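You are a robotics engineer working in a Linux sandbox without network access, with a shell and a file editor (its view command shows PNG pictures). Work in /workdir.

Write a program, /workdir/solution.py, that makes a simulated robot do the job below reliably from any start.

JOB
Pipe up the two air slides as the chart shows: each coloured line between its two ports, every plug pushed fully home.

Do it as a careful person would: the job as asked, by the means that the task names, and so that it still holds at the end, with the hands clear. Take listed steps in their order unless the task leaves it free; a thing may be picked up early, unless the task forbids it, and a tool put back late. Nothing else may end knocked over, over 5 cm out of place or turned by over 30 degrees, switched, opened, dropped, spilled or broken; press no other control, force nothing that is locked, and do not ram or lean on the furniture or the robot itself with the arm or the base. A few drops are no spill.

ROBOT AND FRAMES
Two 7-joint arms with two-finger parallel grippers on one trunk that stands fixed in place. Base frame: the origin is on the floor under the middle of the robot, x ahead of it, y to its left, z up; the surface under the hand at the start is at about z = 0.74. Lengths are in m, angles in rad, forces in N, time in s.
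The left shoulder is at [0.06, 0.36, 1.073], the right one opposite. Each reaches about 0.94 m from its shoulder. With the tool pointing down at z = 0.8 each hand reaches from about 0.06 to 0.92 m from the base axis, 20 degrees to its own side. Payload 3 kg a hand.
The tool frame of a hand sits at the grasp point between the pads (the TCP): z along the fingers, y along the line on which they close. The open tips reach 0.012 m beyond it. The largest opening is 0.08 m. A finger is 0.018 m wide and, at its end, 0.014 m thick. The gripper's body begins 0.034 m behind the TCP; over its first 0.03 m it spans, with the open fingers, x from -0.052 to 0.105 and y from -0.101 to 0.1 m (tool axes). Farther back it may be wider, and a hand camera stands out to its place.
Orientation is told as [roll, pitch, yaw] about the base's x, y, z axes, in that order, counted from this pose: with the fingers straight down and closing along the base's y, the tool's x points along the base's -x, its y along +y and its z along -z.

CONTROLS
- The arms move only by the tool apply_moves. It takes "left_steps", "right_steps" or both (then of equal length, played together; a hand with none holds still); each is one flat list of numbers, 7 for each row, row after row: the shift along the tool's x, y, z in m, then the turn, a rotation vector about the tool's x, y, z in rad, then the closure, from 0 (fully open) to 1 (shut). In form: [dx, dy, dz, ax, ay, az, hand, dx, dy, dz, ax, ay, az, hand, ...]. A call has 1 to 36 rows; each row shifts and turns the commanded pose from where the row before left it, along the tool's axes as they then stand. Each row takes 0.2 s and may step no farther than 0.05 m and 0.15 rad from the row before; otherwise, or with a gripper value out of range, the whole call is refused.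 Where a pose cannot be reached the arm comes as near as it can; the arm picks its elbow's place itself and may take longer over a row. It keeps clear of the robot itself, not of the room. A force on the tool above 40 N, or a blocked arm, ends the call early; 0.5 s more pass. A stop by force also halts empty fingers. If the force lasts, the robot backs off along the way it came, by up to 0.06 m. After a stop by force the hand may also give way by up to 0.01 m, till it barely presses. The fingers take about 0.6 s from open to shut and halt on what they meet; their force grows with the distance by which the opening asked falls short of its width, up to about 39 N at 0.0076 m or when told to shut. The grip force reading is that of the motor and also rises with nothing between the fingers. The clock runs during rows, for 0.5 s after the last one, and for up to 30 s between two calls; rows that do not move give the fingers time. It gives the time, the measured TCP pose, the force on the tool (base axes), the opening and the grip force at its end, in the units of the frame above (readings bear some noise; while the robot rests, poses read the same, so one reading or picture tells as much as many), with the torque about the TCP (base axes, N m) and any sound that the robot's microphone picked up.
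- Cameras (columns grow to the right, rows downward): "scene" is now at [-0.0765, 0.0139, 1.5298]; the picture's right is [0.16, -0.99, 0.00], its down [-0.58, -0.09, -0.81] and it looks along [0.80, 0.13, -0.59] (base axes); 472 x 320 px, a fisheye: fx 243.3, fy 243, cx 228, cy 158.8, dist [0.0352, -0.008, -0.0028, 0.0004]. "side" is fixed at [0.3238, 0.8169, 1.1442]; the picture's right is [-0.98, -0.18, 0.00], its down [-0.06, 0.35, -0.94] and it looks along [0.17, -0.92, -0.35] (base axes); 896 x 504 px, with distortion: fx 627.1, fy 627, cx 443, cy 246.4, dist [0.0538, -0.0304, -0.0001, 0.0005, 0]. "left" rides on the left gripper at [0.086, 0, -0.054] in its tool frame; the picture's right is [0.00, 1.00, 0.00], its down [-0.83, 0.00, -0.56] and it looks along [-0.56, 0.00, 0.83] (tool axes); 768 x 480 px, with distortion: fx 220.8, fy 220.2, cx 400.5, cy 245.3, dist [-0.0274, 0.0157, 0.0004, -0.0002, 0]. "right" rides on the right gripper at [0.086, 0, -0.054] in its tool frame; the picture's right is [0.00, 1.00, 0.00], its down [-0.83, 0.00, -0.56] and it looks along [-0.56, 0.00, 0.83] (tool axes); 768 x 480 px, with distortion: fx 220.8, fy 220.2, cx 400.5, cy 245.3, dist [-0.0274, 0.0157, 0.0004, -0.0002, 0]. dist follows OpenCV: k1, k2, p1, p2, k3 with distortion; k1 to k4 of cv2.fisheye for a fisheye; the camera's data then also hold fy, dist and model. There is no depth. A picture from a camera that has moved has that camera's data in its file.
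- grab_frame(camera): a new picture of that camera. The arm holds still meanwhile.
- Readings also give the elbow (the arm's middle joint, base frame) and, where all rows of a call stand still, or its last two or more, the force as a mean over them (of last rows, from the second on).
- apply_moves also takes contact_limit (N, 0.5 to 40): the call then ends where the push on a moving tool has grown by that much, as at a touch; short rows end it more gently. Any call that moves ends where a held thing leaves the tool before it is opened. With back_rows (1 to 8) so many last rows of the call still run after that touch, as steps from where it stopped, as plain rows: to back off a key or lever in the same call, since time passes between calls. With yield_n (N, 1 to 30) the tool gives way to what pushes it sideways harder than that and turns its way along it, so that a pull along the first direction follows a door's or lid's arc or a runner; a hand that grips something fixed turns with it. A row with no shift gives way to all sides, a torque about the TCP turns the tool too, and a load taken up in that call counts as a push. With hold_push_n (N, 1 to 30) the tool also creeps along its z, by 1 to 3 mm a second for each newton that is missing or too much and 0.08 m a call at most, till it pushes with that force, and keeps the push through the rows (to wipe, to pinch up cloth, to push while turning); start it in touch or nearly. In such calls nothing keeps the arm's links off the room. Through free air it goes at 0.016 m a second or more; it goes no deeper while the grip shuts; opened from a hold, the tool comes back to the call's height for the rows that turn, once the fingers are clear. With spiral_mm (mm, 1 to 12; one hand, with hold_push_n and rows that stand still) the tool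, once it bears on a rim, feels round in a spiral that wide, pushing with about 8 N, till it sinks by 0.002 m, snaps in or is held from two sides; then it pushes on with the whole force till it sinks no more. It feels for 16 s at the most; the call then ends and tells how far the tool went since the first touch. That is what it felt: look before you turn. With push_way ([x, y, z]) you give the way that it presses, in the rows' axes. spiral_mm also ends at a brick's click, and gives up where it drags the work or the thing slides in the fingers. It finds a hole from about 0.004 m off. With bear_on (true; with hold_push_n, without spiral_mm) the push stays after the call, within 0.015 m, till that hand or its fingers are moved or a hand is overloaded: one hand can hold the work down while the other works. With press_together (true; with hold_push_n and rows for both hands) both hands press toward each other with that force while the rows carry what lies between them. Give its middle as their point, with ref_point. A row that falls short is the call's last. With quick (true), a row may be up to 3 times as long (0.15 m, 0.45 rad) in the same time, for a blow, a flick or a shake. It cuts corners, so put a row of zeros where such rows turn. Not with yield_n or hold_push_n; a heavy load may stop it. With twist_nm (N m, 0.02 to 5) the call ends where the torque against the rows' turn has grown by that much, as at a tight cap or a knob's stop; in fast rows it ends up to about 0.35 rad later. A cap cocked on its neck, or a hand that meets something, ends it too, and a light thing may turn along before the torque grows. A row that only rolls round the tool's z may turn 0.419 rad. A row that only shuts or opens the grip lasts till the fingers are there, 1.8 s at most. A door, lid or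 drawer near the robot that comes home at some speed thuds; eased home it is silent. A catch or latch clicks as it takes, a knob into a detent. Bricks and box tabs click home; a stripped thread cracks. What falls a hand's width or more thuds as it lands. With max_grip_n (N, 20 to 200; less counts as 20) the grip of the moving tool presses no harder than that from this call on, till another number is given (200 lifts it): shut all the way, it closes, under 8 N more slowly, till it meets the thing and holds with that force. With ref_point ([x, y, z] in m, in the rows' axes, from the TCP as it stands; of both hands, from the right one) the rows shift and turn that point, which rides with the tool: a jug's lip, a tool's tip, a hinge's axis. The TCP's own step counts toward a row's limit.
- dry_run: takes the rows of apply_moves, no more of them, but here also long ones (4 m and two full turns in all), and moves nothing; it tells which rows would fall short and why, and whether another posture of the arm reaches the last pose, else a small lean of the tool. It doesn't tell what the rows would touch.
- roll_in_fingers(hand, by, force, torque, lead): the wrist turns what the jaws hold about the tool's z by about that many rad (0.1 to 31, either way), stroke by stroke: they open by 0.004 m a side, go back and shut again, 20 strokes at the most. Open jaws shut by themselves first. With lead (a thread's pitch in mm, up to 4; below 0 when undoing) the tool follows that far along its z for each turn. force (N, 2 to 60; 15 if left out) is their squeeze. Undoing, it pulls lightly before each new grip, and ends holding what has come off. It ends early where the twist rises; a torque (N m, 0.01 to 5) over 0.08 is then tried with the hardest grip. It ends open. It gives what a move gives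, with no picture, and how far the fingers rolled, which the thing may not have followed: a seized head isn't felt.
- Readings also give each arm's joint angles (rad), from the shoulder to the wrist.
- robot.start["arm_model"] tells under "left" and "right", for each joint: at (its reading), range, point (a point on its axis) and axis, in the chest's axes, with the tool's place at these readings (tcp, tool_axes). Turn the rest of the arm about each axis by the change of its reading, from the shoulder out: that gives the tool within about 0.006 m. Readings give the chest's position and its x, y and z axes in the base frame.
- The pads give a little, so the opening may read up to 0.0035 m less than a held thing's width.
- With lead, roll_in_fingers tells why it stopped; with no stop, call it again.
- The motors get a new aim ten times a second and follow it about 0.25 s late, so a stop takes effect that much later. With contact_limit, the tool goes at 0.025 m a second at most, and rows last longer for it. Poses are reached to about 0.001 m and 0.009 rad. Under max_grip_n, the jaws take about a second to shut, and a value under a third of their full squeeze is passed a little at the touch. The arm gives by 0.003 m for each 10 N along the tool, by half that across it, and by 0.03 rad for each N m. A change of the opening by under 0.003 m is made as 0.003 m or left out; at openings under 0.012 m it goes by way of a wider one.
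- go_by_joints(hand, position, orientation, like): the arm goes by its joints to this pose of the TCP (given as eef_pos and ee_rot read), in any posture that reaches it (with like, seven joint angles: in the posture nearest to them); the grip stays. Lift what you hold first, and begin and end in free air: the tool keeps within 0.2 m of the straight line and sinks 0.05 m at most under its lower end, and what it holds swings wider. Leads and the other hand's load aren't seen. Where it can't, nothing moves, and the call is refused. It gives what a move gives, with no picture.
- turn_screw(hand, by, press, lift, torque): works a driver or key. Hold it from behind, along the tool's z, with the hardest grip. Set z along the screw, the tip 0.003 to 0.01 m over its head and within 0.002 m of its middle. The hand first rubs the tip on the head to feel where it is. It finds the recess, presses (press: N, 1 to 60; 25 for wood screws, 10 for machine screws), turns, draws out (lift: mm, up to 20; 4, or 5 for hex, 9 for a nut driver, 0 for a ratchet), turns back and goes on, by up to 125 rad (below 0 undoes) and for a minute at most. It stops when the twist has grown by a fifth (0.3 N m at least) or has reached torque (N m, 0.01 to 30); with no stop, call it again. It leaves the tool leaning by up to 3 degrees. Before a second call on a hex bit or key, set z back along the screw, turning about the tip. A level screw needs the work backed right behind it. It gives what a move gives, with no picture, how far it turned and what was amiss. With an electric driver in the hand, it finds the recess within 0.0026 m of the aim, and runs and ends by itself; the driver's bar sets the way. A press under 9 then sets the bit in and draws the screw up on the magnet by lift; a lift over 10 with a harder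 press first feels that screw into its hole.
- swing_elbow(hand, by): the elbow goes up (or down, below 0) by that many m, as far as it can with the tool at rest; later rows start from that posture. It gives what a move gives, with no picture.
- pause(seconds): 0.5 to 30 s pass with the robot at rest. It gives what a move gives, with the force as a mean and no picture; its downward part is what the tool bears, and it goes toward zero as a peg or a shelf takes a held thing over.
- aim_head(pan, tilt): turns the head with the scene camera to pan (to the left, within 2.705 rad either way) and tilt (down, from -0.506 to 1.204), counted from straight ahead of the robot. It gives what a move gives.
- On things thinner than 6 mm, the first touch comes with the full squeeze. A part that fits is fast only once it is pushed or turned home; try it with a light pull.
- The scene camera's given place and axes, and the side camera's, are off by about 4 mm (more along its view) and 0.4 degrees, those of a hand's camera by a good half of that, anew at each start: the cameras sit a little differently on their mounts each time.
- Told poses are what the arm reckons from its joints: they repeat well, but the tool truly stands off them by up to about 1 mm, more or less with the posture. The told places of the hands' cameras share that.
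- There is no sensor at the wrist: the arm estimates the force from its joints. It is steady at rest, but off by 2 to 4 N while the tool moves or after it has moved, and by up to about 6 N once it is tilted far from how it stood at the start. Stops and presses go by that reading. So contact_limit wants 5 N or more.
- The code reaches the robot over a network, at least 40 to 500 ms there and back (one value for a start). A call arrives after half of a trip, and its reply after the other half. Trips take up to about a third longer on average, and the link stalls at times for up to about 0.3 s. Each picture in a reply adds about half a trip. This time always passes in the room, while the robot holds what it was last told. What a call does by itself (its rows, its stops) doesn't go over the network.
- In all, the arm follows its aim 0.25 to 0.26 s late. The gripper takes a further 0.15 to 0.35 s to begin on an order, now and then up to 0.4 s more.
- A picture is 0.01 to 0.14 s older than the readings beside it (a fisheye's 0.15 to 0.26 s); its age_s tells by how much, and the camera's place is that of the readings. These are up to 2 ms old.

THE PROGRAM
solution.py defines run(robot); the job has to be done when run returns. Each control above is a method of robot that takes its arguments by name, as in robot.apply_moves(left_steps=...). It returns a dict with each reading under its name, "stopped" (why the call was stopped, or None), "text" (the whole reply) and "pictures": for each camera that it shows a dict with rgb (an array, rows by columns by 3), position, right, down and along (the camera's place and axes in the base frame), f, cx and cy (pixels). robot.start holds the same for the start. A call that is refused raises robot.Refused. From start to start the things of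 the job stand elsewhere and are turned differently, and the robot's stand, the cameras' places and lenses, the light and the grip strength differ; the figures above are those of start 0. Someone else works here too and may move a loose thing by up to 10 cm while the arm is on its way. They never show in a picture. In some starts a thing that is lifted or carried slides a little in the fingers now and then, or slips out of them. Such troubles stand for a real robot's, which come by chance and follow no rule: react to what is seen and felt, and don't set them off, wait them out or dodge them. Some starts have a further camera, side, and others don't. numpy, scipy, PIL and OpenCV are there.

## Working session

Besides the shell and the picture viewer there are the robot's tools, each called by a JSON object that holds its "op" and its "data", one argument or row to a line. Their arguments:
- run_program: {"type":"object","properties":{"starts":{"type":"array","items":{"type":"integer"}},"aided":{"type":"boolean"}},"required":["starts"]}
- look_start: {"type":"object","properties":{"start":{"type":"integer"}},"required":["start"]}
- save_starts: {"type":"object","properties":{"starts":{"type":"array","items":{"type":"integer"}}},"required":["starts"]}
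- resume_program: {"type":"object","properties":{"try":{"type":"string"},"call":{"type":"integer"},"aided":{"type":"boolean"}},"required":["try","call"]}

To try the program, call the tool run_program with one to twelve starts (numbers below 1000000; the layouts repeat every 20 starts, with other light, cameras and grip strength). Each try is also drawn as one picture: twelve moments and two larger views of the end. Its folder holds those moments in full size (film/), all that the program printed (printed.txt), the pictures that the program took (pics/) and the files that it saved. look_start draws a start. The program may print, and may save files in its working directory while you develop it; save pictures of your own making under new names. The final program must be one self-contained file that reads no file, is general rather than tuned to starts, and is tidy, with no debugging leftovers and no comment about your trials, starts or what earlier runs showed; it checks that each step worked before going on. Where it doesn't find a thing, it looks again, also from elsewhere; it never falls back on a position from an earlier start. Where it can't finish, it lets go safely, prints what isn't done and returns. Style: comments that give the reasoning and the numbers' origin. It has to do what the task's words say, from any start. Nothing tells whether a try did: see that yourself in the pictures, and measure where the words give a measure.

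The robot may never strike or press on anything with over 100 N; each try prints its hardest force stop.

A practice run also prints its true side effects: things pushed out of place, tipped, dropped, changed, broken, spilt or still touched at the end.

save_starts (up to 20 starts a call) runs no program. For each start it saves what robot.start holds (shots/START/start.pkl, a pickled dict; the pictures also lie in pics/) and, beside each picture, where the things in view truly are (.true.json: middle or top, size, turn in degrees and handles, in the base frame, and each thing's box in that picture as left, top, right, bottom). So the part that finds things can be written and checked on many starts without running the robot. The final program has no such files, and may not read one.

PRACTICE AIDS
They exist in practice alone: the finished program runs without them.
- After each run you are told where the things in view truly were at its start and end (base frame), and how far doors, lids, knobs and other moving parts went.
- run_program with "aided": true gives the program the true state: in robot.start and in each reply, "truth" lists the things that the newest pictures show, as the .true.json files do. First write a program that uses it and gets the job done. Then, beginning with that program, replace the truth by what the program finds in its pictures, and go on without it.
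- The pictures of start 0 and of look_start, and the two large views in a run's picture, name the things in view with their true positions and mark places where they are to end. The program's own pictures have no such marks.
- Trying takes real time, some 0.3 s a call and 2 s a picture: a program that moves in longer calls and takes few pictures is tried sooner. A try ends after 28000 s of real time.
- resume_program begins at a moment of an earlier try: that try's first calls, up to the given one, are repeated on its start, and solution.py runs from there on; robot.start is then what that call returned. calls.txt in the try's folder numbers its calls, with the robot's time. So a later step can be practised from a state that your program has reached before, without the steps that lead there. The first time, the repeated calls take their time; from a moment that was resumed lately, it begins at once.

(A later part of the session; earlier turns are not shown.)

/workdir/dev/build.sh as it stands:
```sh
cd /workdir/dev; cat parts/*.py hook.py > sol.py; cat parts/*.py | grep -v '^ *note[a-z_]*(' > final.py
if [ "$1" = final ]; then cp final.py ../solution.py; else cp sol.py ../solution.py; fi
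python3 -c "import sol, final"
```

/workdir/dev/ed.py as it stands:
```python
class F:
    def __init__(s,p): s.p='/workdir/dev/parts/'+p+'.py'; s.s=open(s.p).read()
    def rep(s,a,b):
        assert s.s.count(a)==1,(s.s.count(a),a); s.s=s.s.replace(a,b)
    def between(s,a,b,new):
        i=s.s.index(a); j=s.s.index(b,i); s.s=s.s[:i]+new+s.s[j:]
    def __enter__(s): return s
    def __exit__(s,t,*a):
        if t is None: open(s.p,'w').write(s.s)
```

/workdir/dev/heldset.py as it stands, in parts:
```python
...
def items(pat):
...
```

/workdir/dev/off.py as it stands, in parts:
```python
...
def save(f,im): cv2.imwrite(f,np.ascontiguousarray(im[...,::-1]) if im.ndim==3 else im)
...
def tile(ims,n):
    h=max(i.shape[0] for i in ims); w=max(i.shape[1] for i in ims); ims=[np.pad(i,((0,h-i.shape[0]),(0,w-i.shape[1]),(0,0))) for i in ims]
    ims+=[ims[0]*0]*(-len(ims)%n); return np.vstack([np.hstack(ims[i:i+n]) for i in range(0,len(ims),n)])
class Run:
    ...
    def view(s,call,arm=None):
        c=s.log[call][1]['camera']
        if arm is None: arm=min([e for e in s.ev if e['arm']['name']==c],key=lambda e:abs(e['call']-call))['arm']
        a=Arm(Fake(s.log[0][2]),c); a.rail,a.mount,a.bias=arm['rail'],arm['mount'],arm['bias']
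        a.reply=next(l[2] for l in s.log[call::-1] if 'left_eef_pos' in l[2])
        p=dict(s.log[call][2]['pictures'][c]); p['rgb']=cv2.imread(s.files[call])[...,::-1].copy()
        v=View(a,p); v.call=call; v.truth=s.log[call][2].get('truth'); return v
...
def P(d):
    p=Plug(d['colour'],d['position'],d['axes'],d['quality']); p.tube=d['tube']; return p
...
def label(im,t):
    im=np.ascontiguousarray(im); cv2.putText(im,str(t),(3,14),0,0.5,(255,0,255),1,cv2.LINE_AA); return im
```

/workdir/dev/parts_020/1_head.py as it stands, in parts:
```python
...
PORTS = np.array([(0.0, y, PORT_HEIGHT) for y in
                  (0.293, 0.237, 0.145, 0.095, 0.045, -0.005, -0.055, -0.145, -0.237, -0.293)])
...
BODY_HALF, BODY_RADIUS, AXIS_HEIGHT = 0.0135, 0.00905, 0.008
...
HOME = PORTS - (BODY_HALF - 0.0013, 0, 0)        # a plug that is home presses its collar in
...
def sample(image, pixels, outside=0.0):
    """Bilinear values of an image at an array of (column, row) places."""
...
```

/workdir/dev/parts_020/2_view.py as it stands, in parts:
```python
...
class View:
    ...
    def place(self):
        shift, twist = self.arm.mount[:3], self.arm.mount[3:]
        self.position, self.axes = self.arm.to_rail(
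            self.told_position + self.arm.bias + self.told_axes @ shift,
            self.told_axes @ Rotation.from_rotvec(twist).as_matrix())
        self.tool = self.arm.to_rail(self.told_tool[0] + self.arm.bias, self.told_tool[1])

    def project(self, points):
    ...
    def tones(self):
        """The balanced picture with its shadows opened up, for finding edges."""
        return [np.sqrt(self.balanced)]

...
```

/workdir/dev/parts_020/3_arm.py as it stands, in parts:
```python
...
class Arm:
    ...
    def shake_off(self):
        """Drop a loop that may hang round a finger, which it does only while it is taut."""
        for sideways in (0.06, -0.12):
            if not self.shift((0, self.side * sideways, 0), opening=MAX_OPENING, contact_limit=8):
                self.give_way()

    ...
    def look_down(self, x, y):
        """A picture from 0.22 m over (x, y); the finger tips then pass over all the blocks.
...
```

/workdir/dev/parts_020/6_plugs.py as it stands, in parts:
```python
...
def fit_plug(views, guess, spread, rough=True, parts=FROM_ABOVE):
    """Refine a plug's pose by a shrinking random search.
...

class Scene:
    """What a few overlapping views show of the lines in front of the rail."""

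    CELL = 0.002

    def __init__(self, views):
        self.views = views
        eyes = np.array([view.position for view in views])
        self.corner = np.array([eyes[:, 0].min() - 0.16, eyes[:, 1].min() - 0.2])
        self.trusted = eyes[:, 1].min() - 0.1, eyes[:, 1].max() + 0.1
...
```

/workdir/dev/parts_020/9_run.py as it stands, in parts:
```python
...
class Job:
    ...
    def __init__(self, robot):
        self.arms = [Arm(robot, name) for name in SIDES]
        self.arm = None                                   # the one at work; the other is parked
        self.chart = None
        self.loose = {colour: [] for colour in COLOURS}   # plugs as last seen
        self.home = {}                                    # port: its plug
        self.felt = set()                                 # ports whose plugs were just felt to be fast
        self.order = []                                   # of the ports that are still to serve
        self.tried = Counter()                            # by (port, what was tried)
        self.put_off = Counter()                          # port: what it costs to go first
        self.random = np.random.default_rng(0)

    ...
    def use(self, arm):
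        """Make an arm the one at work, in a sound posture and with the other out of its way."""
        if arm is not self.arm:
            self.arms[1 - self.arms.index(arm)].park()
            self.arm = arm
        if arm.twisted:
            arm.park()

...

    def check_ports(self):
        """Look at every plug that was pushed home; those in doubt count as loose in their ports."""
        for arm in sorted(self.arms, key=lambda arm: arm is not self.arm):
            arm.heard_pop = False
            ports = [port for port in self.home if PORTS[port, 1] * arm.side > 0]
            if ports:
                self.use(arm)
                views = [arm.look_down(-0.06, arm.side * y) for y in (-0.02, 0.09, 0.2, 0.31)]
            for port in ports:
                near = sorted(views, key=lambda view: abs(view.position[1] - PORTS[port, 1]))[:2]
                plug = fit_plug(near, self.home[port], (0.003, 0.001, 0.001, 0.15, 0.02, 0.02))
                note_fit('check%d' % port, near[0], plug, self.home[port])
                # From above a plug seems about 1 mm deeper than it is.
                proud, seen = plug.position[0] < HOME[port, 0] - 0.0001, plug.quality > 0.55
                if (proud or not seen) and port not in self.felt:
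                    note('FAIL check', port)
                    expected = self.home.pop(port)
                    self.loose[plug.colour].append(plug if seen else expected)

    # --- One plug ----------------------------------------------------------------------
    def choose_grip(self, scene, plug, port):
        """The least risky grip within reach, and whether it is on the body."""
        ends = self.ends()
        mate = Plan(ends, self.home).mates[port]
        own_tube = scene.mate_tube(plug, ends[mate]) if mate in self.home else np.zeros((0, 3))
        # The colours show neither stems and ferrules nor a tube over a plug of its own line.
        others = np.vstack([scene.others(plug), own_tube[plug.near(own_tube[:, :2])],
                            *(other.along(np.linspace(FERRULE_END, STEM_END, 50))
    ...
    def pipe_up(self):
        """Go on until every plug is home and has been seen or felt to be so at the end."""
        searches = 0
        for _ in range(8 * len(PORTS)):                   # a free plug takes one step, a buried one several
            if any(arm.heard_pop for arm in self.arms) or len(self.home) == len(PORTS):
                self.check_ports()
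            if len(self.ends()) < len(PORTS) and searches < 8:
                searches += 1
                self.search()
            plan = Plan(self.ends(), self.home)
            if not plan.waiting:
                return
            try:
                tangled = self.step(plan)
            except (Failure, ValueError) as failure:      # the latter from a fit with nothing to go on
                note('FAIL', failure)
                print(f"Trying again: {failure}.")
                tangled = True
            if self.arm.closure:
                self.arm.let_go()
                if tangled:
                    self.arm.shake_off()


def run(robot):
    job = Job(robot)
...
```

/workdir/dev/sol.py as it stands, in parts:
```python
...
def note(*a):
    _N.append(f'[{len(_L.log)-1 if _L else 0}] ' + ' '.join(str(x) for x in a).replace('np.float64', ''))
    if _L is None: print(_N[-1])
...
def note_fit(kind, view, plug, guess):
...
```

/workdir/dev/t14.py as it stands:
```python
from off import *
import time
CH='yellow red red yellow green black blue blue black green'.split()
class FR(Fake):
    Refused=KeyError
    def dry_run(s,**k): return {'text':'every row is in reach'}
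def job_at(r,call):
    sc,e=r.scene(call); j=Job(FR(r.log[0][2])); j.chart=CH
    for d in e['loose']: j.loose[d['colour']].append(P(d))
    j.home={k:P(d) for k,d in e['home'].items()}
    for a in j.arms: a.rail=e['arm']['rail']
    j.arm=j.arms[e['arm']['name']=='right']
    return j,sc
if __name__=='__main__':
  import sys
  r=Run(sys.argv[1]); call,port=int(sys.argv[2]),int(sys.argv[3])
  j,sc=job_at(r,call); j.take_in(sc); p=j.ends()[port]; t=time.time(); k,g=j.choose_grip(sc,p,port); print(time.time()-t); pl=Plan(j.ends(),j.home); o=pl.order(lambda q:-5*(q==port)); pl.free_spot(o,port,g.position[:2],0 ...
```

{"op": "resume_program", "data": {
  "try": "020_start313",
  "call": 726,
  "aided": true
}}

```text
start 313: the program ran to its end; ended at 1254 s after 44 calls; force stops 1, the hardest at 40 N; side effects: green line a is still touched; picture: runs/022_start313/film.png
truly, at the start (base frame, m): yellow air line middle [0.509, 0.318, 0.743]; yellow plug middle [0.636, 0.342, 0.748], turned -98.0 degrees; yellow plug middle [0.624, 0.259, 0.748], turned -98.0 degrees; red air line middle [0.496, 0.119, 0.743]; red plug middle [0.605, 0.188, 0.748], turned -77.0 degrees; red plug middle [0.624, 0.106, 0.748], turned -77.0 degrees; green air line middle [0.483, -0.017, 0.743]; green plug middle [0.597, 0.043, 0.748], turned -81.0 degrees; green plug middle [0.61, -0.04, 0.748], turned -81.0 degrees; blue air line middle [0.415, -0.068, 0.744]; blue plug middle [0.522, 0.002, 0.748], turned -76.0 degrees; blue plug middle [0.543, -0.079, 0.748], turned -76.0 degrees; black air line middle [0.406, -0.242, 0.743]; black plug middle [0.534, -0.232, 0.748], turned -104.0 degrees; black plug middle [0.514, -0.313, 0.748], turned -104.0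 degrees
truly, at the end (base frame, m): yellow air line middle [0.547, 0.208, 0.765]; yellow plug middle [0.66, 0.303, 0.786], turned -90.0 degrees; yellow plug middle [0.658, 0.105, 0.786], turned -90.0 degrees; red air line middle [0.542, 0.201, 0.761]; red plug middle [0.66, 0.247, 0.786], turned -90.0 degrees; red plug middle [0.66, 0.155, 0.786], turned -90.0 degrees; green air line middle [0.522, -0.004, 0.755]; green plug middle [0.647, 0.055, 0.786], turned -90.0 degrees; green plug middle [0.578, -0.002, 0.748], turned -103.0 degrees; blue air line middle [0.542, -0.098, 0.761]; blue plug middle [0.66, -0.045, 0.786], turned -90.0 degrees; blue plug middle [0.66, -0.135, 0.786], turned -89.0 degrees; black air line middle [0.553, -0.111, 0.764]; black plug middle [0.66, 0.005, 0.786], turned -90.0 degrees; black plug middle [0.661, -0.227, 0.786], turned -90.0 degrees; piping chart middle [0.922, 0.121, 0.873], turned -93.0 degrees
before [-40.9  45.2 133. ] [-1.5 -1.1  0.3] [] [([0.659, 0.055, 0.786], -89.0)]
gripped [-13.9  45.7  51.5] [ 1.1 -1.2  0.5] [] [([0.659, 0.055, 0.786], -91.0)]
tug [-13.9  45.7  51.5] [ 6.7 -3.   0.5] [] [([0.659, 0.055, 0.786], -91.0)]
back [-13.9  45.7  51.5] [ 2.9 -1.1  0.6] [] [([0.659, 0.055, 0.786], -91.0)]
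pushed [-12.1  45.3  51.9] [-0.6  0.5  1.3] ['the left tool went since the first touch: [0.0014, -0.0002, 0.0002]'] [([0.66, 0.055, 0.786], -90.0)]
pull 1 [-12.1  45.3  51.9] [3.2 0.6 0.8] [] [([0.66, 0.055, 0.786], -90.0)]
pull 2 [-12.2  45.3  51.9] [3.8 0.7 0.8] [] [([0.66, 0.055, 0.786], -90.0)]
pull 3 [-12.2  45.3  51.9] [6.8 0.2 0.9] [] [([0.66, 0.055, 0.786], -90.0)]
pull 4 [-12.2  45.3  51.9] [ 9.7 -0.2  0.9] [] [([0.66, 0.055, 0.786], -90.0)]
pull 5 [-13.6  45.3  51.8] [10.7 -0.6  0.9] [] [([0.659, 0.055, 0.786], -90.0)]
pull 6 [-14.4  45.4  51.7] [10.8 -0.4  0.6] [] [([0.658, 0.055, 0.786], -90.0)]
pull 7 [-15.2  45.4  51.8] [11.  -0.6  0.2] [] [([0.657, 0.055, 0.786], -90.0)]
pull 8 [-19.1  45.1  52. ] [6.9 1.  0.2] [] [([0.654, 0.055, 0.786], -90.0)]
pull 9 [-20.3  45.2  52. ] [6.6 1.2 0.1] [] [([0.652, 0.055, 0.786], -90.0)]
pull 10 [-20.7  45.2  52. ] [6.7 0.9 0.1] [] [([0.65, 0.055, 0.786], -90.0)]
pull 11 [-22.3  45.2  51.9] [ 4.   0.5 -0.1] [] [([0.65, 0.055, 0.786], -90.0)]
pull 12 [-23.4  45.3  51.9] [3.7 0.8 0.5] [] [([0.649, 0.055, 0.786], -90.0)]
pull 13 [-24.5  45.   51.8] [4.3 0.7 0.9] [] [([0.648, 0.055, 0.786], -90.0)]
pull 14 [-25.6  45.1  51.7] [3.6 0.7 0.9] [] [([0.647, 0.055, 0.786], -90.0)]
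```

```bash
cd /workdir/dev; cp final_020.py ../solution.py; cat dec.py | head -50; cat collect_run.py | head -40; grep -l "FAIL check" ../runs/01[1-9]*/notes.txt
```

```text
"""python3 dec.py run:call:port ...  -> top view + obstacle points + chosen grip"""
from t14 import *
import sys
ims=[]
for a in sys.argv[1:]:
    run,call,port=a.split(':'); r=Run(run if '_' in run else sorted(glob.glob(f'../runs/*_start{run}'))[-1].split('/')[-1]); call=int(call); port=int(port)
    j,sc=job_at(r,call); p=j.ends().get(port); v=sc.views[0]; y0=p.position[1] if p else sc.views[-1].position[1]; res=0.0008
    im=ortho(v,y0,z=0.012,w=0.32,x0=0.01,h=0.3,res=res); px=lambda q:np.c_[(y0+0.16-q[:,1])/res,(0.01-q[:,0])/res].round().astype(np.int32)
    if p:
        o=sc.others(p)
        for q,z in zip(px(o),o[:,2]): cv2.circle(im,tuple(q.tolist()),0,(0,255,255) if z<0.015 else (255,0,255))
        cv2.polylines(im,[px(p.tube)],False,(255,255,255),1)
        m=Plan(j.ends(),j.home).mates[port]
        if m in j.home:
            t=sc.mate_tube(p,j.home[m])
            for q,z in zip(px(t),t[:,2]): cv2.circle(im,tuple(q.tolist()),0,(0,0,0) if z<0.028 else (255,255,0))
        try:
            k,g=j.choose_grip(sc,p,port)
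            for s,gap in zip((1,-1),g.gaps): cv2.polylines(im,[px(g.position+g.ahead*p.heading+np.array([(-.009,s*gap,.012),(.009,s*gap,.012),(.009,s*(gap+.014),.012),(-.009,s*(gap+.014),.012)])@g.axes.T)],True,(255,128,0),1)
            a+=' %s %.1f %s'%(k,g.risk,'' if g.clean else 'D')+(' ahead %.2f'%g.ahead if g.ahead else '')+(' shut %.3f'%g.aside if g.shut else '')
            if g.shut: cv2.polylines(im,[px(g.position+g.ahead*p.heading+np.array([(-.009,g.aside-.014,.012),(.009,g.aside-.014,.012),(.009,g.aside+.014,.012),(-.009,g.aside+.014,.012)])@g.axes.T)],True,(255,0,0),1)
        except Failure as f: print(f)
    ims.append(label(im,a))
save('a.png',tile(ims,4))
def run(robot):
    arms = [Arm(robot, name) for name in SIDES]
    views = [arm.look_from((0.48, 0.19 * arm.side, 0.26), tool_axes(0.15)) for arm in arms]
    origin, yaw = find_rail(views)
    print(origin, yaw)
    for arm in arms:
        arm.rail = np.r_[origin, BENCH_Z, yaw]
    arms[1].move(((-0.13, -0.5, 0.25), tool_axes()))
    for arm, view in zip(arms, views):
        view.place()
        s = arm.side
        vs = [arm.look_down(-0.13, s * y) for y in (0.32, 0.22, 0.12, 0.02)]
        print(adjust(arm, vs, 0.015), arm.rail, arm.mount)
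        for x, y, z, lean, yaw in ((-0.11, 0.05, 0.09, 0.2, 0.5), (-0.045, 0.06, 0.06, LEAN, 0), (-0.045, 0.16, 0.06, LEAN, 0), (-0.045, 0.265, 0.06, LEAN, 0), (-0.11, 0.24, 0.09, 0.2, -0.5)):
            vs.append(arm.look_from((x, s * y, z), tool_axes(lean, s * yaw)))
            print(arm.pose()[0].round(4), arm.reply[arm.name + '_joint angles'])
        print(adjust(arm, vs, 0.01), arm.rail, arm.mount)
        for x in (-0.15, -0.2, -0.25):
            rows, _ = arm._rows([((x, s * 0.33, 0.016), tool_axes(LEAN))], 0.045)
            rep = robot.dry_run(**arm._steps(rows)); print(x, rep)
        arm.move(((-0.11, s * 0.2, 0.25), tool_axes(0.2)))
        arm.look_from((0.0, 0.0, 0.30), tool_axes(0.5))
        arm.move(((-0.13, s * 0.5, 0.25), tool_axes()))
../runs/012_start42/notes.txt
../runs/012_start52/notes.txt
../runs/012_start61/notes.txt
../runs/012_start63/notes.txt
../runs/012_start70/notes.txt
../runs/012_start71/notes.txt
../runs/012_start73/notes.txt
../runs/012_start74/notes.txt
../runs/012_start86/notes.txt
../runs/012_start97/notes.txt
../runs/013_start106/notes.txt
../runs/013_start94/notes.txt
../runs/014_start133/notes.txt
../runs/019_start202/notes.txt
../runs/019_start206/notes.txt
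```

```bash
cd /workdir/dev; cat t14.py | head -30; grep -l "class Run" *.py; cat off.py
```

```text
from off import *
import time
CH='yellow red red yellow green black blue blue black green'.split()
class FR(Fake):
    Refused=KeyError
    def dry_run(s,**k): return {'text':'every row is in reach'}
def job_at(r,call):
    sc,e=r.scene(call); j=Job(FR(r.log[0][2])); j.chart=CH
    for d in e['loose']: j.loose[d['colour']].append(P(d))
    j.home={k:P(d) for k,d in e['home'].items()}
    for a in j.arms: a.rail=e['arm']['rail']
    j.arm=j.arms[e['arm']['name']=='right']
    return j,sc
if __name__=='__main__':
  import sys
  r=Run(sys.argv[1]); call,port=int(sys.argv[2]),int(sys.argv[3])
  j,sc=job_at(r,call); j.take_in(sc); p=j.ends()[port]; t=time.time(); k,g=j.choose_grip(sc,p,port); print(time.time()-t); pl=Plan(j.ends(),j.home); o=pl.order(lambda q:-5*(q==port)); pl.free_spot(o,port,g.position[:2],0.16 if g.clean else 0.05)
off.py
"""offline loader: rebuild Views from a run's log.pkl + pics"""
import sol, pickle, glob, json, cv2, numpy as np
from sol import *
np.set_printoptions(suppress=True,precision=4,linewidth=200)
def save(f,im): cv2.imwrite(f,np.ascontiguousarray(im[...,::-1]) if im.ndim==3 else im)
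def zoom(im,f): return cv2.resize(im,None,fx=f,fy=f,interpolation=cv2.INTER_CUBIC)
class Fake:
    def __init__(s,start): s.start=start
def load(run):
    d=glob.glob(f'/workdir/runs/{run}')[0]; log=pickle.load(open(d+'/log.pkl','rb'))
    files=sorted([f for f in glob.glob(d+'/pics/*.png') if not f.split('/')[-1].startswith('000_')],key=lambda f:int(f.split('/')[-1].split('_')[0]))
    arms={n:Arm(Fake(log[0][2]),n) for n in SIDES}; views=[]; last=log[0][2]; k=0
    for i,(n,kw,rep) in enumerate(log):
        if 'left_eef_pos' in rep: last=rep
        if n=='grab_frame':
            c=kw['camera']; f=files[k]; k+=1
            if c not in arms: continue
            p=dict(rep['pictures'][c]); p['rgb']=cv2.imread(f)[...,::-1].copy(); arms[c].reply=last
            v=View(arms[c],p); v.call=i; v.truth=rep.get('truth'); v.file=f; views.append(v)
    return arms,views,log
def truth(layout):
    T={}
    for c in ['scene','left','right','side']:
        for t in json.load(open(f'/workdir/shots/{layout%20}/pics/000_{c}.true.json'))['things']: T[(t['name'],tuple(t['centre']))]=t
    return list(T.values())
RGB={'yellow':(230,190,0),'red':(230,0,0),'green':(0,170,0),'blue':(0,60,255),'black':(0,0,0)}
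def draw_scene(sc,plugs,f=3,thr=0.55):
    im=np.full(sc.grid.shape[:2]+(3,),255,np.uint8); im[~sc.shown]=225
    for c in ['black','yellow','red','green','blue']:
        m=sc.solid[c]>thr; im[m]=RGB[c]; lo=m&(sc.height[c]<0.009); im[lo]=(np.array(RGB[c])*0.45+140)
    im=cv2.resize(im,None,fx=f,fy=f,interpolation=cv2.INTER_NEAREST)
    px=lambda p: (((np.array(p)[...,:2]-sc.corner)/sc.CELL+0.5)*f)[...,::-1].astype(np.int32)
    for p in plugs:
        cv2.polylines(im,[px(p.tube)],False,(255,0,255),1); cv2.arrowedLine(im,tuple(px(p.position).tolist()),tuple(px(p.along(0.03)).tolist()),(255,0,255),1)
    return im[::-1,::-1].copy()
def draw_plug(v,p,f=4,half=40):
    c=v.project(p.position).astype(int); o=c-half
    im=cv2.getRectSubPix((255*np.clip(v.balanced*0.8,0,1)**0.7).astype(np.uint8),(2*half+1,2*half+1),tuple(map(float,c))); im=zoom(im,f)
    for pr in (sol.BODY,sol.FERRULE):
        q=((v.project(p.position+pr.corners@p.axes.T)-o+0.5)*f-0.5).round().astype(int)
        fac=((v.position-p.position)@p.axes@pr.normals.T>pr.offsets)[pr.edge_faces].any(1)
        for a,b in pr.edges[fac]: cv2.line(im,tuple(q[a].tolist()),tuple(q[b].tolist()),(0,255,255),1)
    return im[::-1,::-1]
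def tile(ims,n):
    h=max(i.shape[0] for i in ims); w=max(i.shape[1] for i in ims); ims=[np.pad(i,((0,h-i.shape[0]),(0,w-i.shape[1]),(0,0))) for i in ims]
    ims+=[ims[0]*0]*(-len(ims)%n); return np.vstack([np.hstack(ims[i:i+n]) for i in range(0,len(ims),n)])
class Run:
    def __init__(s,run):
        s.d=d=glob.glob(f'/workdir/runs/{run}')[0]; s.log=pickle.load(open(d+'/log.pkl','rb')); s.ev=pickle.load(open(d+'/events.pkl','rb'))
        files=sorted([f for f in glob.glob(d+'/pics/*.png') if not f.split('/')[-1].startswith('000_')],key=lambda f:int(f.split('/')[-1].split('_')[0]))
        s.calls=[i for i,l in enumerate(s.log) if l[0]=='grab_frame']; s.files=dict(zip(s.calls,files[-len(s.calls):]))
    def view(s,call,arm=None):
        c=s.log[call][1]['camera']
        if arm is None: arm=min([e for e in s.ev if e['arm']['name']==c],key=lambda e:abs(e['call']-call))['arm']
        a=Arm(Fake(s.log[0][2]),c); a.rail,a.mount,a.bias=arm['rail'],arm['mount'],arm['bias']
        a.reply=next(l[2] for l in s.log[call::-1] if 'left_eef_pos' in l[2])
        p=dict(s.log[call][2]['pictures'][c]); p['rgb']=cv2.imread(s.files[call])[...,::-1].copy()
        v=View(a,p); v.call=call; v.truth=s.log[call][2].get('truth'); return v
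    def scene(s,call):
        e=[e for e in s.ev if e['kind']=='scene' and e['call']<=call][-1]
        k=e.get('calls') or [c for c in s.calls if c<=e['call']][-8 if e['call']<43 else -e['n']:][:e['n']]
        return Scene([s.view(c,e['arm']) for c in k]),e
def P(d):
    p=Plug(d['colour'],d['position'],d['axes'],d['quality']); p.tube=d['tube']; return p
def ortho(v,y0,z=0.02,w=0.5,x0=0.03,h=0.3,res=0.001):
    X,Y=np.mgrid[0:int(h/res),0:int(w/res)]*res; pts=np.dstack([x0-X,y0+w/2-Y,0*X+z])
    return (255*np.clip(sample(v.balanced,v.project(pts))*0.8,0,1)**0.7).astype(np.uint8)
def label(im,t):
    im=np.ascontiguousarray(im); cv2.putText(im,str(t),(3,14),0,0.5,(255,0,255),1,cv2.LINE_AA); return im
```

```bash
cd /workdir/dev; cat > t31.py <<'E'
from off import *
def strip(view, port, start, stop, cell=0.0001):
    x, y = np.meshgrid(np.arange(start, stop, cell), np.arange(-0.01, 0.0101, 0.0005))
    return sample(view.tones[0], view.project(PORTS[port] + np.dstack([x, y, np.full_like(x, AXIS_HEIGHT)])))
def creep(before, after, port):
    out=[]
    for start, stop in ((-0.036, 0.004), (0.005, 0.03)):
        m = cv2.matchTemplate(strip(after, port, start-0.004, stop+0.004), strip(before, port, start, stop), cv2.TM_CCOEFF_NORMED)
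        out += [(np.argmax(m)-40)*0.1, m.max()]
    return out
if __name__=='__main__':
    res=[]; ims=[]
    for d in sorted(glob.glob('../runs/01[2-4]*')+glob.glob('../runs/019*')):
        r=Run(d.split('/')[-1]); by={}
        for e in r.ev:
            if e['kind'].startswith('check'):
                port=int(e['kind'][5:]); by.setdefault(port,[]).append(e)
        for port,es in by.items():
            if len(es)<2: continue
            vs=[]
            for e in es:
                cs=[c for c in r.calls if c<=e['call']][-4:]
                c=min(cs,key=lambda c:abs(r.log[c][2]['pictures'][e['arm']['name']]['position'][1]-e['arm']['rail'][1]-PORTS[port,1]))
                vs.append(r.view(c,e['arm']))
            for a,b,ea,eb in zip(vs,vs[1:],es,es[1:]):
                s=creep(a,b,port); res.append((port,*s,s[2]-s[0],(ea['plug']['position'][0]-eb['plug']['position'][0])*1000))
                if abs(s[2]-s[0])>0.35 or min(s[1],s[3])<0.85:
                    def tx(v):
                        t=v.truth; t=t['things'] if isinstance(t,dict) else t or []
                        return [x['centre'] for x in t if 'plug' in x['name'] and abs(x['centre'][1]-v.arm.rail[1]-PORTS[port,1])<0.01 and x['centre'][2]>0.78]
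                    print(d[-12:],port,a.call,b.call,np.round(res[-1][1:],2),tx(a),tx(b))
                    ims.append(label(np.vstack([cv2.resize((np.clip(strip(v,port,-0.045,0.035)*0.85,0,1)*255).astype(np.uint8),(400,100)) for v in (a,b)]),f'{d[-8:]} {port} {s[2]-s[0]:.1f}'))
    res=np.array(res); ok=np.abs(res[:,5])<0.8; print(len(res),'sd creep',res[ok,5].std(),'plug only',res[ok,1].std(),'fit',res[ok,6].std(), np.unique(res[:,5].round(1),return_counts=True))
    save('a.png',tile(ims[:15],3))
E
python3 t31.py
```

```text
/012_start42 7 428 543 [-0.2   0.18  1.    0.13  1.2  -0.  ] [[0.76, -0.085, 0.786]] [[0.76, -0.085, 0.786]]
/012_start42 7 543 582 [ 0.4   0.19 -1.7   0.17 -2.1   0.08] [[0.76, -0.085, 0.786]] [[0.76, -0.085, 0.786]]
/012_start42 5 424 541 [-0.1   0.98 -0.6   0.98 -0.5   0.2 ] [[0.76, 0.055, 0.786]] [[0.76, 0.055, 0.786]]
/012_start42 5 541 578 [ 0.1   0.97  0.7   0.98  0.6  -1.13] [[0.76, 0.055, 0.786]] [[0.76, 0.055, 0.786]]
/012_start42 1 535 572 [-0.1   0.99 -0.5   0.97 -0.4   0.19] [[0.76, 0.297, 0.786]] [[0.76, 0.297, 0.786]]
/012_start52 7 505 595 [-0.6   0.22 -0.2   0.32  0.4   0.12] [[0.661, -0.235, 0.786]] [[0.661, -0.235, 0.786]]
/012_start61 7 542 577 [ 0.5   0.29  0.    0.38 -0.5   0.24] [[0.611, -0.185, 0.786]] [[0.611, -0.185, 0.786]]
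/012_start63 5 428 465 [ 0.    0.99 -0.4   0.98 -0.4  -0.57] [[0.61, 0.055, 0.786]] [[0.61, 0.055, 0.786]]
/012_start71 7 629 696 [ 0.2   0.17 -1.    0.33 -1.2  -0.31] [[0.711, -0.185, 0.786]] [[0.711, -0.185, 0.786]]
/012_start71 5 627 692 [ 1.2   0.98  0.3   0.98 -0.9  -1.69] [[0.709, -0.044, 0.786]] [[0.71, -0.045, 0.786]]
/012_start71 9 633 698 [ 0.2   0.93 -0.3   0.98 -0.5  -1.22] [[0.71, -0.332, 0.786]] [[0.71, -0.333, 0.786]]
/012_start73 7 986 1063 [ 1.4   0.94  0.    0.99 -1.4  -2.16] [[0.659, -0.135, 0.786]] [[0.661, -0.135, 0.786]]
/012_start73 4 998 1073 [ 0.6   0.94 -0.3   0.98 -0.9  -1.45] [[0.659, 0.055, 0.786]] [[0.66, 0.055, 0.786]]
/012_start74 6 752 789 [ 0.3   0.99 -0.1   0.99 -0.4  -0.31] [[0.61, -0.045, 0.786]] [[0.61, -0.045, 0.786]]
/012_start74 5 750 787 [ 1.2   0.91 -0.1   0.98 -1.3  -2.01] [[0.609, 0.005, 0.786]] [[0.61, 0.005, 0.786]]
013_start106 4 668 705 [ 0.4   0.96 -0.2   0.98 -0.6  -0.74] [[0.71, -0.045, 0.786]] [[0.71, -0.045, 0.786]]
/013_start94 7 1125 1680 [-0.2   0.98  0.2   0.97  0.4   0.29] [[0.608, -0.135, 0.786]] [[0.608, -0.135, 0.786]]
/013_start94 7 1680 1717 [ 2.4   0.94 -0.1   0.99 -2.5  -2.92] [[0.608, -0.135, 0.786]] [[0.61, -0.135, 0.786]]
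/013_start94 5 1121 1676 [ 1.    0.9  -0.2   0.99 -1.2  -1.91] [[0.608, 0.005, 0.786]] [[0.61, 0.005, 0.786]]
/013_start94 9 1127 1682 [ 1.4   0.92 -0.1   0.98 -1.5  -2.22] [[0.608, -0.282, 0.786]] [[0.611, -0.283, 0.786]]
/013_start94 4 1133 1688 [0.   0.54 0.   0.99 0.   0.51] [] [[0.61, 0.055, 0.786]]
014_start133 7 1072 1111 [ 1.6   0.95  0.3   0.97 -1.3  -2.19] [[0.659, -0.135, 0.786]] [[0.661, -0.135, 0.786]]
019_start206 2 493 540 [-0.1   0.99 -0.6   0.99 -0.5  -0.41] [] []
019_start206 4 493 540 [ 0.1   0.98 -0.3   0.98 -0.4  -0.22] [] []
019_start206 7 505 532 [-0.1   0.28 -0.1   0.45  0.    0.09] [] []
219 sd creep 0.18081014266989476 plug only 0.20637883729260742 fit 0.2598182963285487 (array([-2.5, -2.1, -1.5, -1.4, -1.3, -1.2, -0.9, -0.6, -0.5, -0.4, -0.3, -0.2, -0.1,  0. ,  0.1,  0.2,  0.3,  0.4,  0.6,  1.2]), array([ 1,  1,  1,  1,  2,  2,  2,  1,  4,  4, 15, 35, 41, 53, 30, 16,  6,  2,  1,  1]))
```

View /workdir/dev/a.png

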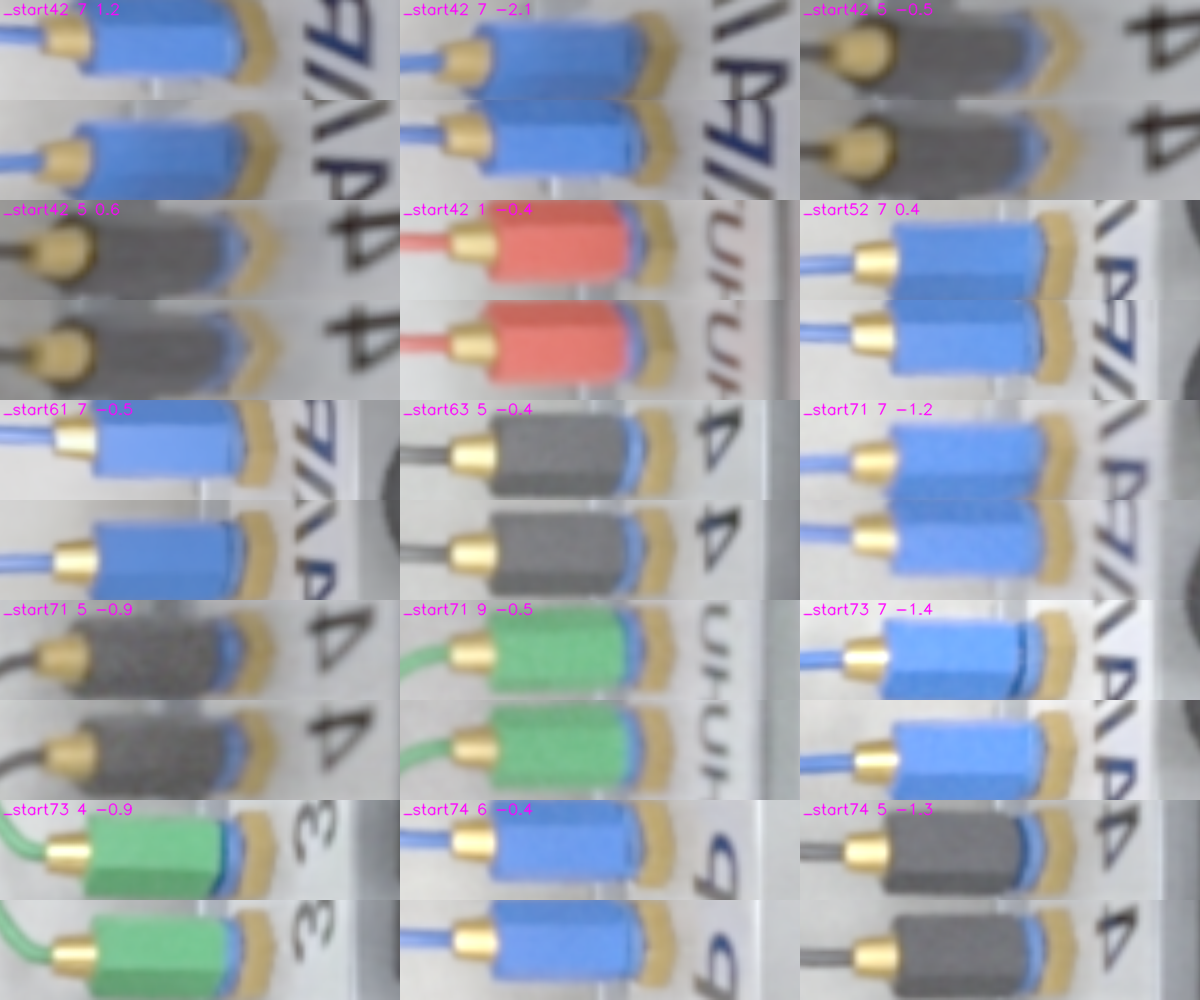

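```bash
cd /workdir/dev; cat > t32.py <<'E'
from off import *
import os
def strip(view, port, start, stop, half, cell=0.0001):
    x, y = np.meshgrid(np.arange(start, stop, cell), np.linspace(-half, half, 21))
    return sample(view.tones[0], view.project(PORTS[port] + np.dstack([x, y, np.full_like(x, AXIS_HEIGHT)])))
def shift(a,b,port,start,stop,half):
    m = cv2.matchTemplate(strip(b, port, start-0.004, stop+0.004,half), strip(a, port, start, stop,half), cv2.TM_CCOEFF_NORMED)
    return (np.argmax(m)-40)*0.1, m.max()
PL=[(-0.038,-0.018,0.003),(-0.038,-0.018,0.006),(-0.031,-0.02,0.003),(-0.031,-0.02,0.007),(-0.038,-0.018,0.01)]
BL=[(0.003,0.03,0.01),(0.002,0.014,0.006),(0.003,0.02,0.01),(0.005,0.03,0.01)]
res=[];tags=[]
for d in sorted(glob.glob('../runs/01[2-4]*')+glob.glob('../runs/019*')):
    r=Run(d.split('/')[-1]); by={}
    for e in r.ev:
        if e['kind'].startswith('check'): by.setdefault(int(e['kind'][5:]),[]).append(e)
    for port,es in by.items():
        if len(es)<2: continue
        vs=[]
        for e in es:
            cs=[c for c in r.calls if c<=e['call']][-4:]
            c=min(cs,key=lambda c:abs(r.log[c][2]['pictures'][e['arm']['name']]['position'][1]-e['arm']['rail'][1]-PORTS[port,1]+0.004))
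            vs.append(r.view(c,e['arm']))
        for a,b,ea,eb in zip(vs,vs[1:],es,es[1:]):
            pressed=any('hold_push_n' in kw and abs(rep[('left' if 'left_steps' in kw else 'right')+'_eef_pos'][1]-a.arm.rail[1]-PORTS[port,1])<0.01 for n,kw,rep in r.log[a.call:b.call])
            res.append([pressed,(ea['plug']['position'][0]-eb['plug']['position'][0])*1000]+[shift(a,b,port,*w)[0] for w in PL+BL]); tags.append((d[-8:],port))
res=np.array(res,float); p=res[:,0]>0
for i,w in enumerate(PL):
    print(w,[ '%.2f/%.1f'%((res[~p,2+len(PL)+k]-res[~p,2+i]).std(),np.abs(res[~p,2+len(PL)+k]-res[~p,2+i]).max()) for k in range(len(BL))])
for t,x in zip(tags,res):
    if x[0] and x[1]<-0.6: print(t,x[1].round(1),(x[2+len(PL)]-x[2:2+len(PL)]).round(1))
print((~p).sum())
E
python3 t32.py
```

```text
(-0.038, -0.018, 0.003) ['0.17/0.4', '0.12/0.3', '0.14/0.5', '0.17/0.5']
(-0.038, -0.018, 0.006) ['0.16/0.5', '0.11/0.3', '0.14/0.5', '0.17/0.5']
(-0.031, -0.02, 0.003) ['0.18/0.6', '0.15/0.4', '0.16/0.5', '0.19/0.7']
(-0.031, -0.02, 0.007) ['0.17/0.6', '0.12/0.4', '0.15/0.5', '0.18/0.7']
(-0.038, -0.018, 0.01) ['0.16/0.6', '0.11/0.3', '0.13/0.5', '0.17/0.6']
('_start42', 5) -1.1 [0.4 0.4 0.5 0.5 0.5]
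('_start71', 5) -1.7 [-1.2 -1.2 -1.2 -1.2 -1.3]
('_start71', 9) -1.2 [-0.8 -0.7 -0.8 -0.8 -0.7]
('_start73', 7) -2.2 [-1.7 -1.7 -1.7 -1.7 -1.7]
('_start73', 8) -1.1 [-0.7 -0.7 -0.7 -0.7 -0.7]
('_start73', 4) -1.5 [-1.6 -1.5 -1.7 -1.6 -1.5]
('_start74', 5) -2.0 [-2. -2. -2. -2. -2.]
('start106', 4) -0.7 [-1.  -0.9 -0.9 -0.7 -0.9]
('_start94', 7) -2.9 [-3.2 -3.1 -3.4 -3.2 -3.1]
('_start94', 5) -1.9 [-1.9 -1.9 -1.9 -1.9 -1.9]
('_start94', 9) -2.2 [-2.3 -2.2 -2.4 -2.3 -2.2]
('start133', 7) -2.2 [-1.8 -1.9 -1.8 -1.8 -1.9]
180
```

```bash
cd /workdir/dev; cat > t33.py <<'E'
from off import *
from multiprocessing import Pool
def f(d):
    r=Run(d.split('/')[-1]); out=[]; last={}
    for e in r.ev:
        if e['kind'].startswith('check'): last[int(e['kind'][5:])]=e
    for port,e in last.items():
        if port not in (0,3,5,9,1,6): continue
        cs=[c for c in r.calls if c<=e['call']][-4:]
        c=min(cs,key=lambda c:abs(r.log[c][2]['pictures'][e['arm']['name']]['position'][1]-e['arm']['rail'][1]-PORTS[port,1]))
        v=r.view(c,e['arm']); p=fit_plug([v],P(e['guess']),(0.003,0.001,0.001,0.15,0.02,0.02)); p2=fit_plug([v],P(e['guess']),(0.003,0.001,0.0002,0.15,0.005,0.02))
        out.append((port,(e['plug']['position'][0]-HOME[port,0])*1e3,(p.position[0]-HOME[port,0])*1e3,(p2.position[0]-HOME[port,0])*1e3,e['plug']['quality'],p.quality,p2.quality))
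    return out
if __name__=='__main__':
    res=np.array(sum(Pool(4).map(f,sorted(glob.glob('../runs/01[2-4]*')+glob.glob('../runs/019*'))),[]))
    for port in np.unique(res[:,0]):
        x=res[res[:,0]==port]; print(int(port),'mean',x[:,1:4].mean(0).round(2),'sd',x[:,1:4].std(0).round(2),'min',x[:,1:].min(0).round(2))
E
OMP_NUM_THREADS=1 timeout 550 python3 t33.py
```

```text
0 mean [0.59 0.82 0.26] sd [0.32 0.27 0.26] min [-0.1   0.07 -0.58  1.02  1.08  1.09]
1 mean [0.79 1.   0.33] sd [0.34 0.33 0.31] min [-0.01 -0.09 -0.75  1.12  1.22  1.16]
3 mean [0.41 0.7  0.2 ] sd [0.27 0.38 0.3 ] min [-0.29 -0.64 -0.89  1.03  1.06  1.05]
5 mean [1.34 1.09 0.9 ] sd [0.58 0.43 0.59] min [-0.06 -0.24 -0.32  0.7   0.72  0.66]
6 mean [1.65 1.09 1.33] sd [0.34 0.3  0.32] min [0.57 0.35 0.51 1.03 1.08 1.08]
9 mean [1.38 1.28 1.07] sd [0.42 0.34 0.42] min [ 0.2   0.54 -0.1   0.98  0.99  0.96]
```

```bash
cd /workdir/dev; python3 - <<'E'
from ed import F
with F('6_plugs') as f:
    f.rep('''class Scene:
''','''def creep(before, after, port):
    """How far a plug has come out of its port between two views from the same place.

    The ferrule's shift is taken against that of the port's nut, which is good to about 0.1 mm.
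    """
    cell, reach = 0.0001, 0.004

    def strip(view, start, stop):
        x, y = np.meshgrid(np.arange(start, stop, cell), np.linspace(-0.006, 0.006, 21))
        return sample(view.tones[0], view.project(PORTS[port] + np.dstack([x, y, 0 * x + AXIS_HEIGHT])))

    def shift(start, stop):
        return cell * np.argmax(cv2.matchTemplate(strip(after, start - reach, stop + reach),
                                                  strip(before, start, stop), cv2.TM_CCOEFF_NORMED))

    return shift(0.002, 0.014) - shift(-0.038, -0.018)


class Scene:
''')
with F('9_run') as f:
    f.rep('''        self.felt = set() ''','''        self.portraits = {}                               # port: a view of its plug, just pushed home
        self.felt = set() ''')
    f.between('''    def check_ports(self):''','''    # --- One plug''','''    def look_at_port(self, arm, port):
        self.use(arm)
        return arm.look_down(-0.06, PORTS[port, 1])

    def check_ports(self):
        """Look at every plug that was pushed home; those in doubt count as loose in their ports.

        A plug holds by friction, so a tug on its tube may draw it part of the way out unheard.
        """
        for arm in sorted(self.arms, key=lambda arm: arm is not self.arm):
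            arm.heard_pop = False
            ports = [port for port, view in self.portraits.items() if view.arm is arm]
            for port in sorted(ports, key=lambda port: PORTS[port, 1] * arm.side):
                view = self.look_at_port(arm, port)
                plug = fit_plug([view], self.home[port], (0.003, 0.001, 0.001, 0.15, 0.02, 0.02))
                note_fit('check%d' % port, view, plug, self.home[port])
                note('creep', port, round(creep(self.portraits[port], view, port) * 1000, 1), (view.position - self.portraits[port].position) * 1000)
                # From above a plug seems about 1 mm deeper than it is.
                proud = (plug.position[0] < HOME[port, 0] - 0.0001
                         or creep(self.portraits[port], view, port) > 0.00045)
                seen = plug.quality > 0.55
                if (proud or not seen) and port not in self.felt:
                    note('FAIL check', port)
                    self.loose[plug.colour].append(plug if seen else self.home[port])
                    del self.home[port], self.portraits[port]

''')
    f.rep('''                if tangled:
                    self.arm.shake_off()
''','''                if tangled:
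                    self.arm.shake_off()
            for port in self.home.keys() - self.portraits.keys():
                self.portraits[port] = self.look_at_port(self.arm, port)
''')
E
sh build.sh; python3 lint.py; sed -n '/def press_home/,/def lay_down/p;/def step/,/port = self.next_port()/p' parts/9_run.py
```

```text
unused {'__init__', 'run', '_'}
undefined set()
long [] lines 1643
    def press_home(self, plug, port):
        """Take a plug that stands out of its port where it is, and push it back."""
        self.loose[plug.colour].remove(plug)
        self.use(self.arm_for(plug, port))
        self.arm.look_down(-0.1, PORTS[port, 1])
        self.take(plug, "body", Grip(0.0, grip_point(plug), tool_axes(LEAN), (0.014, 0.014)))
        if not (self.holds_plug() and self.push()[1]):
            raise Failure("the plug does not hold")
        self.felt.add(port)
        self.home[port] = Plug(plug.colour, HOME[port], np.eye(3))

    def lay_down(self, plug, port, grip, farthest, height=0.08):
    def step(self, plan):
        """Deal with the plug that is next; whether the hand may have caught a tube on the way."""
        for port in plan.waiting:
            if np.linalg.norm(plan.ends[port].position - HOME[port]) < STEM_END - BODY_HALF:
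                self.press_home(plan.ends[port], port)
                return True
        port = self.next_port()
```

```bash
cd /workdir/dev; python3 - <<'E'
from ed import F
with F('9_run') as f:
    f.rep('''                proud = (plug.position[0] < HOME[port, 0] - 0.0001
                         or creep(self.portraits[port], view, port) > 0.00045)
                seen = plug.quality > 0.55
                if (proud or not seen) and port not in self.felt:
''','''                proud, seen = plug.position[0] < HOME[port, 0] - 0.0001, plug.quality > 0.55
                crept = creep(self.portraits[port], view, port) > 0.00045
                if crept or ((proud or not seen) and port not in self.felt):
''')
E
sh build.sh; python3 lint.py; rm -rf parts_023; cp -r parts parts_023
```

```text
unused {'__init__', 'run', '_'}
undefined set()
long [] lines 1642
```

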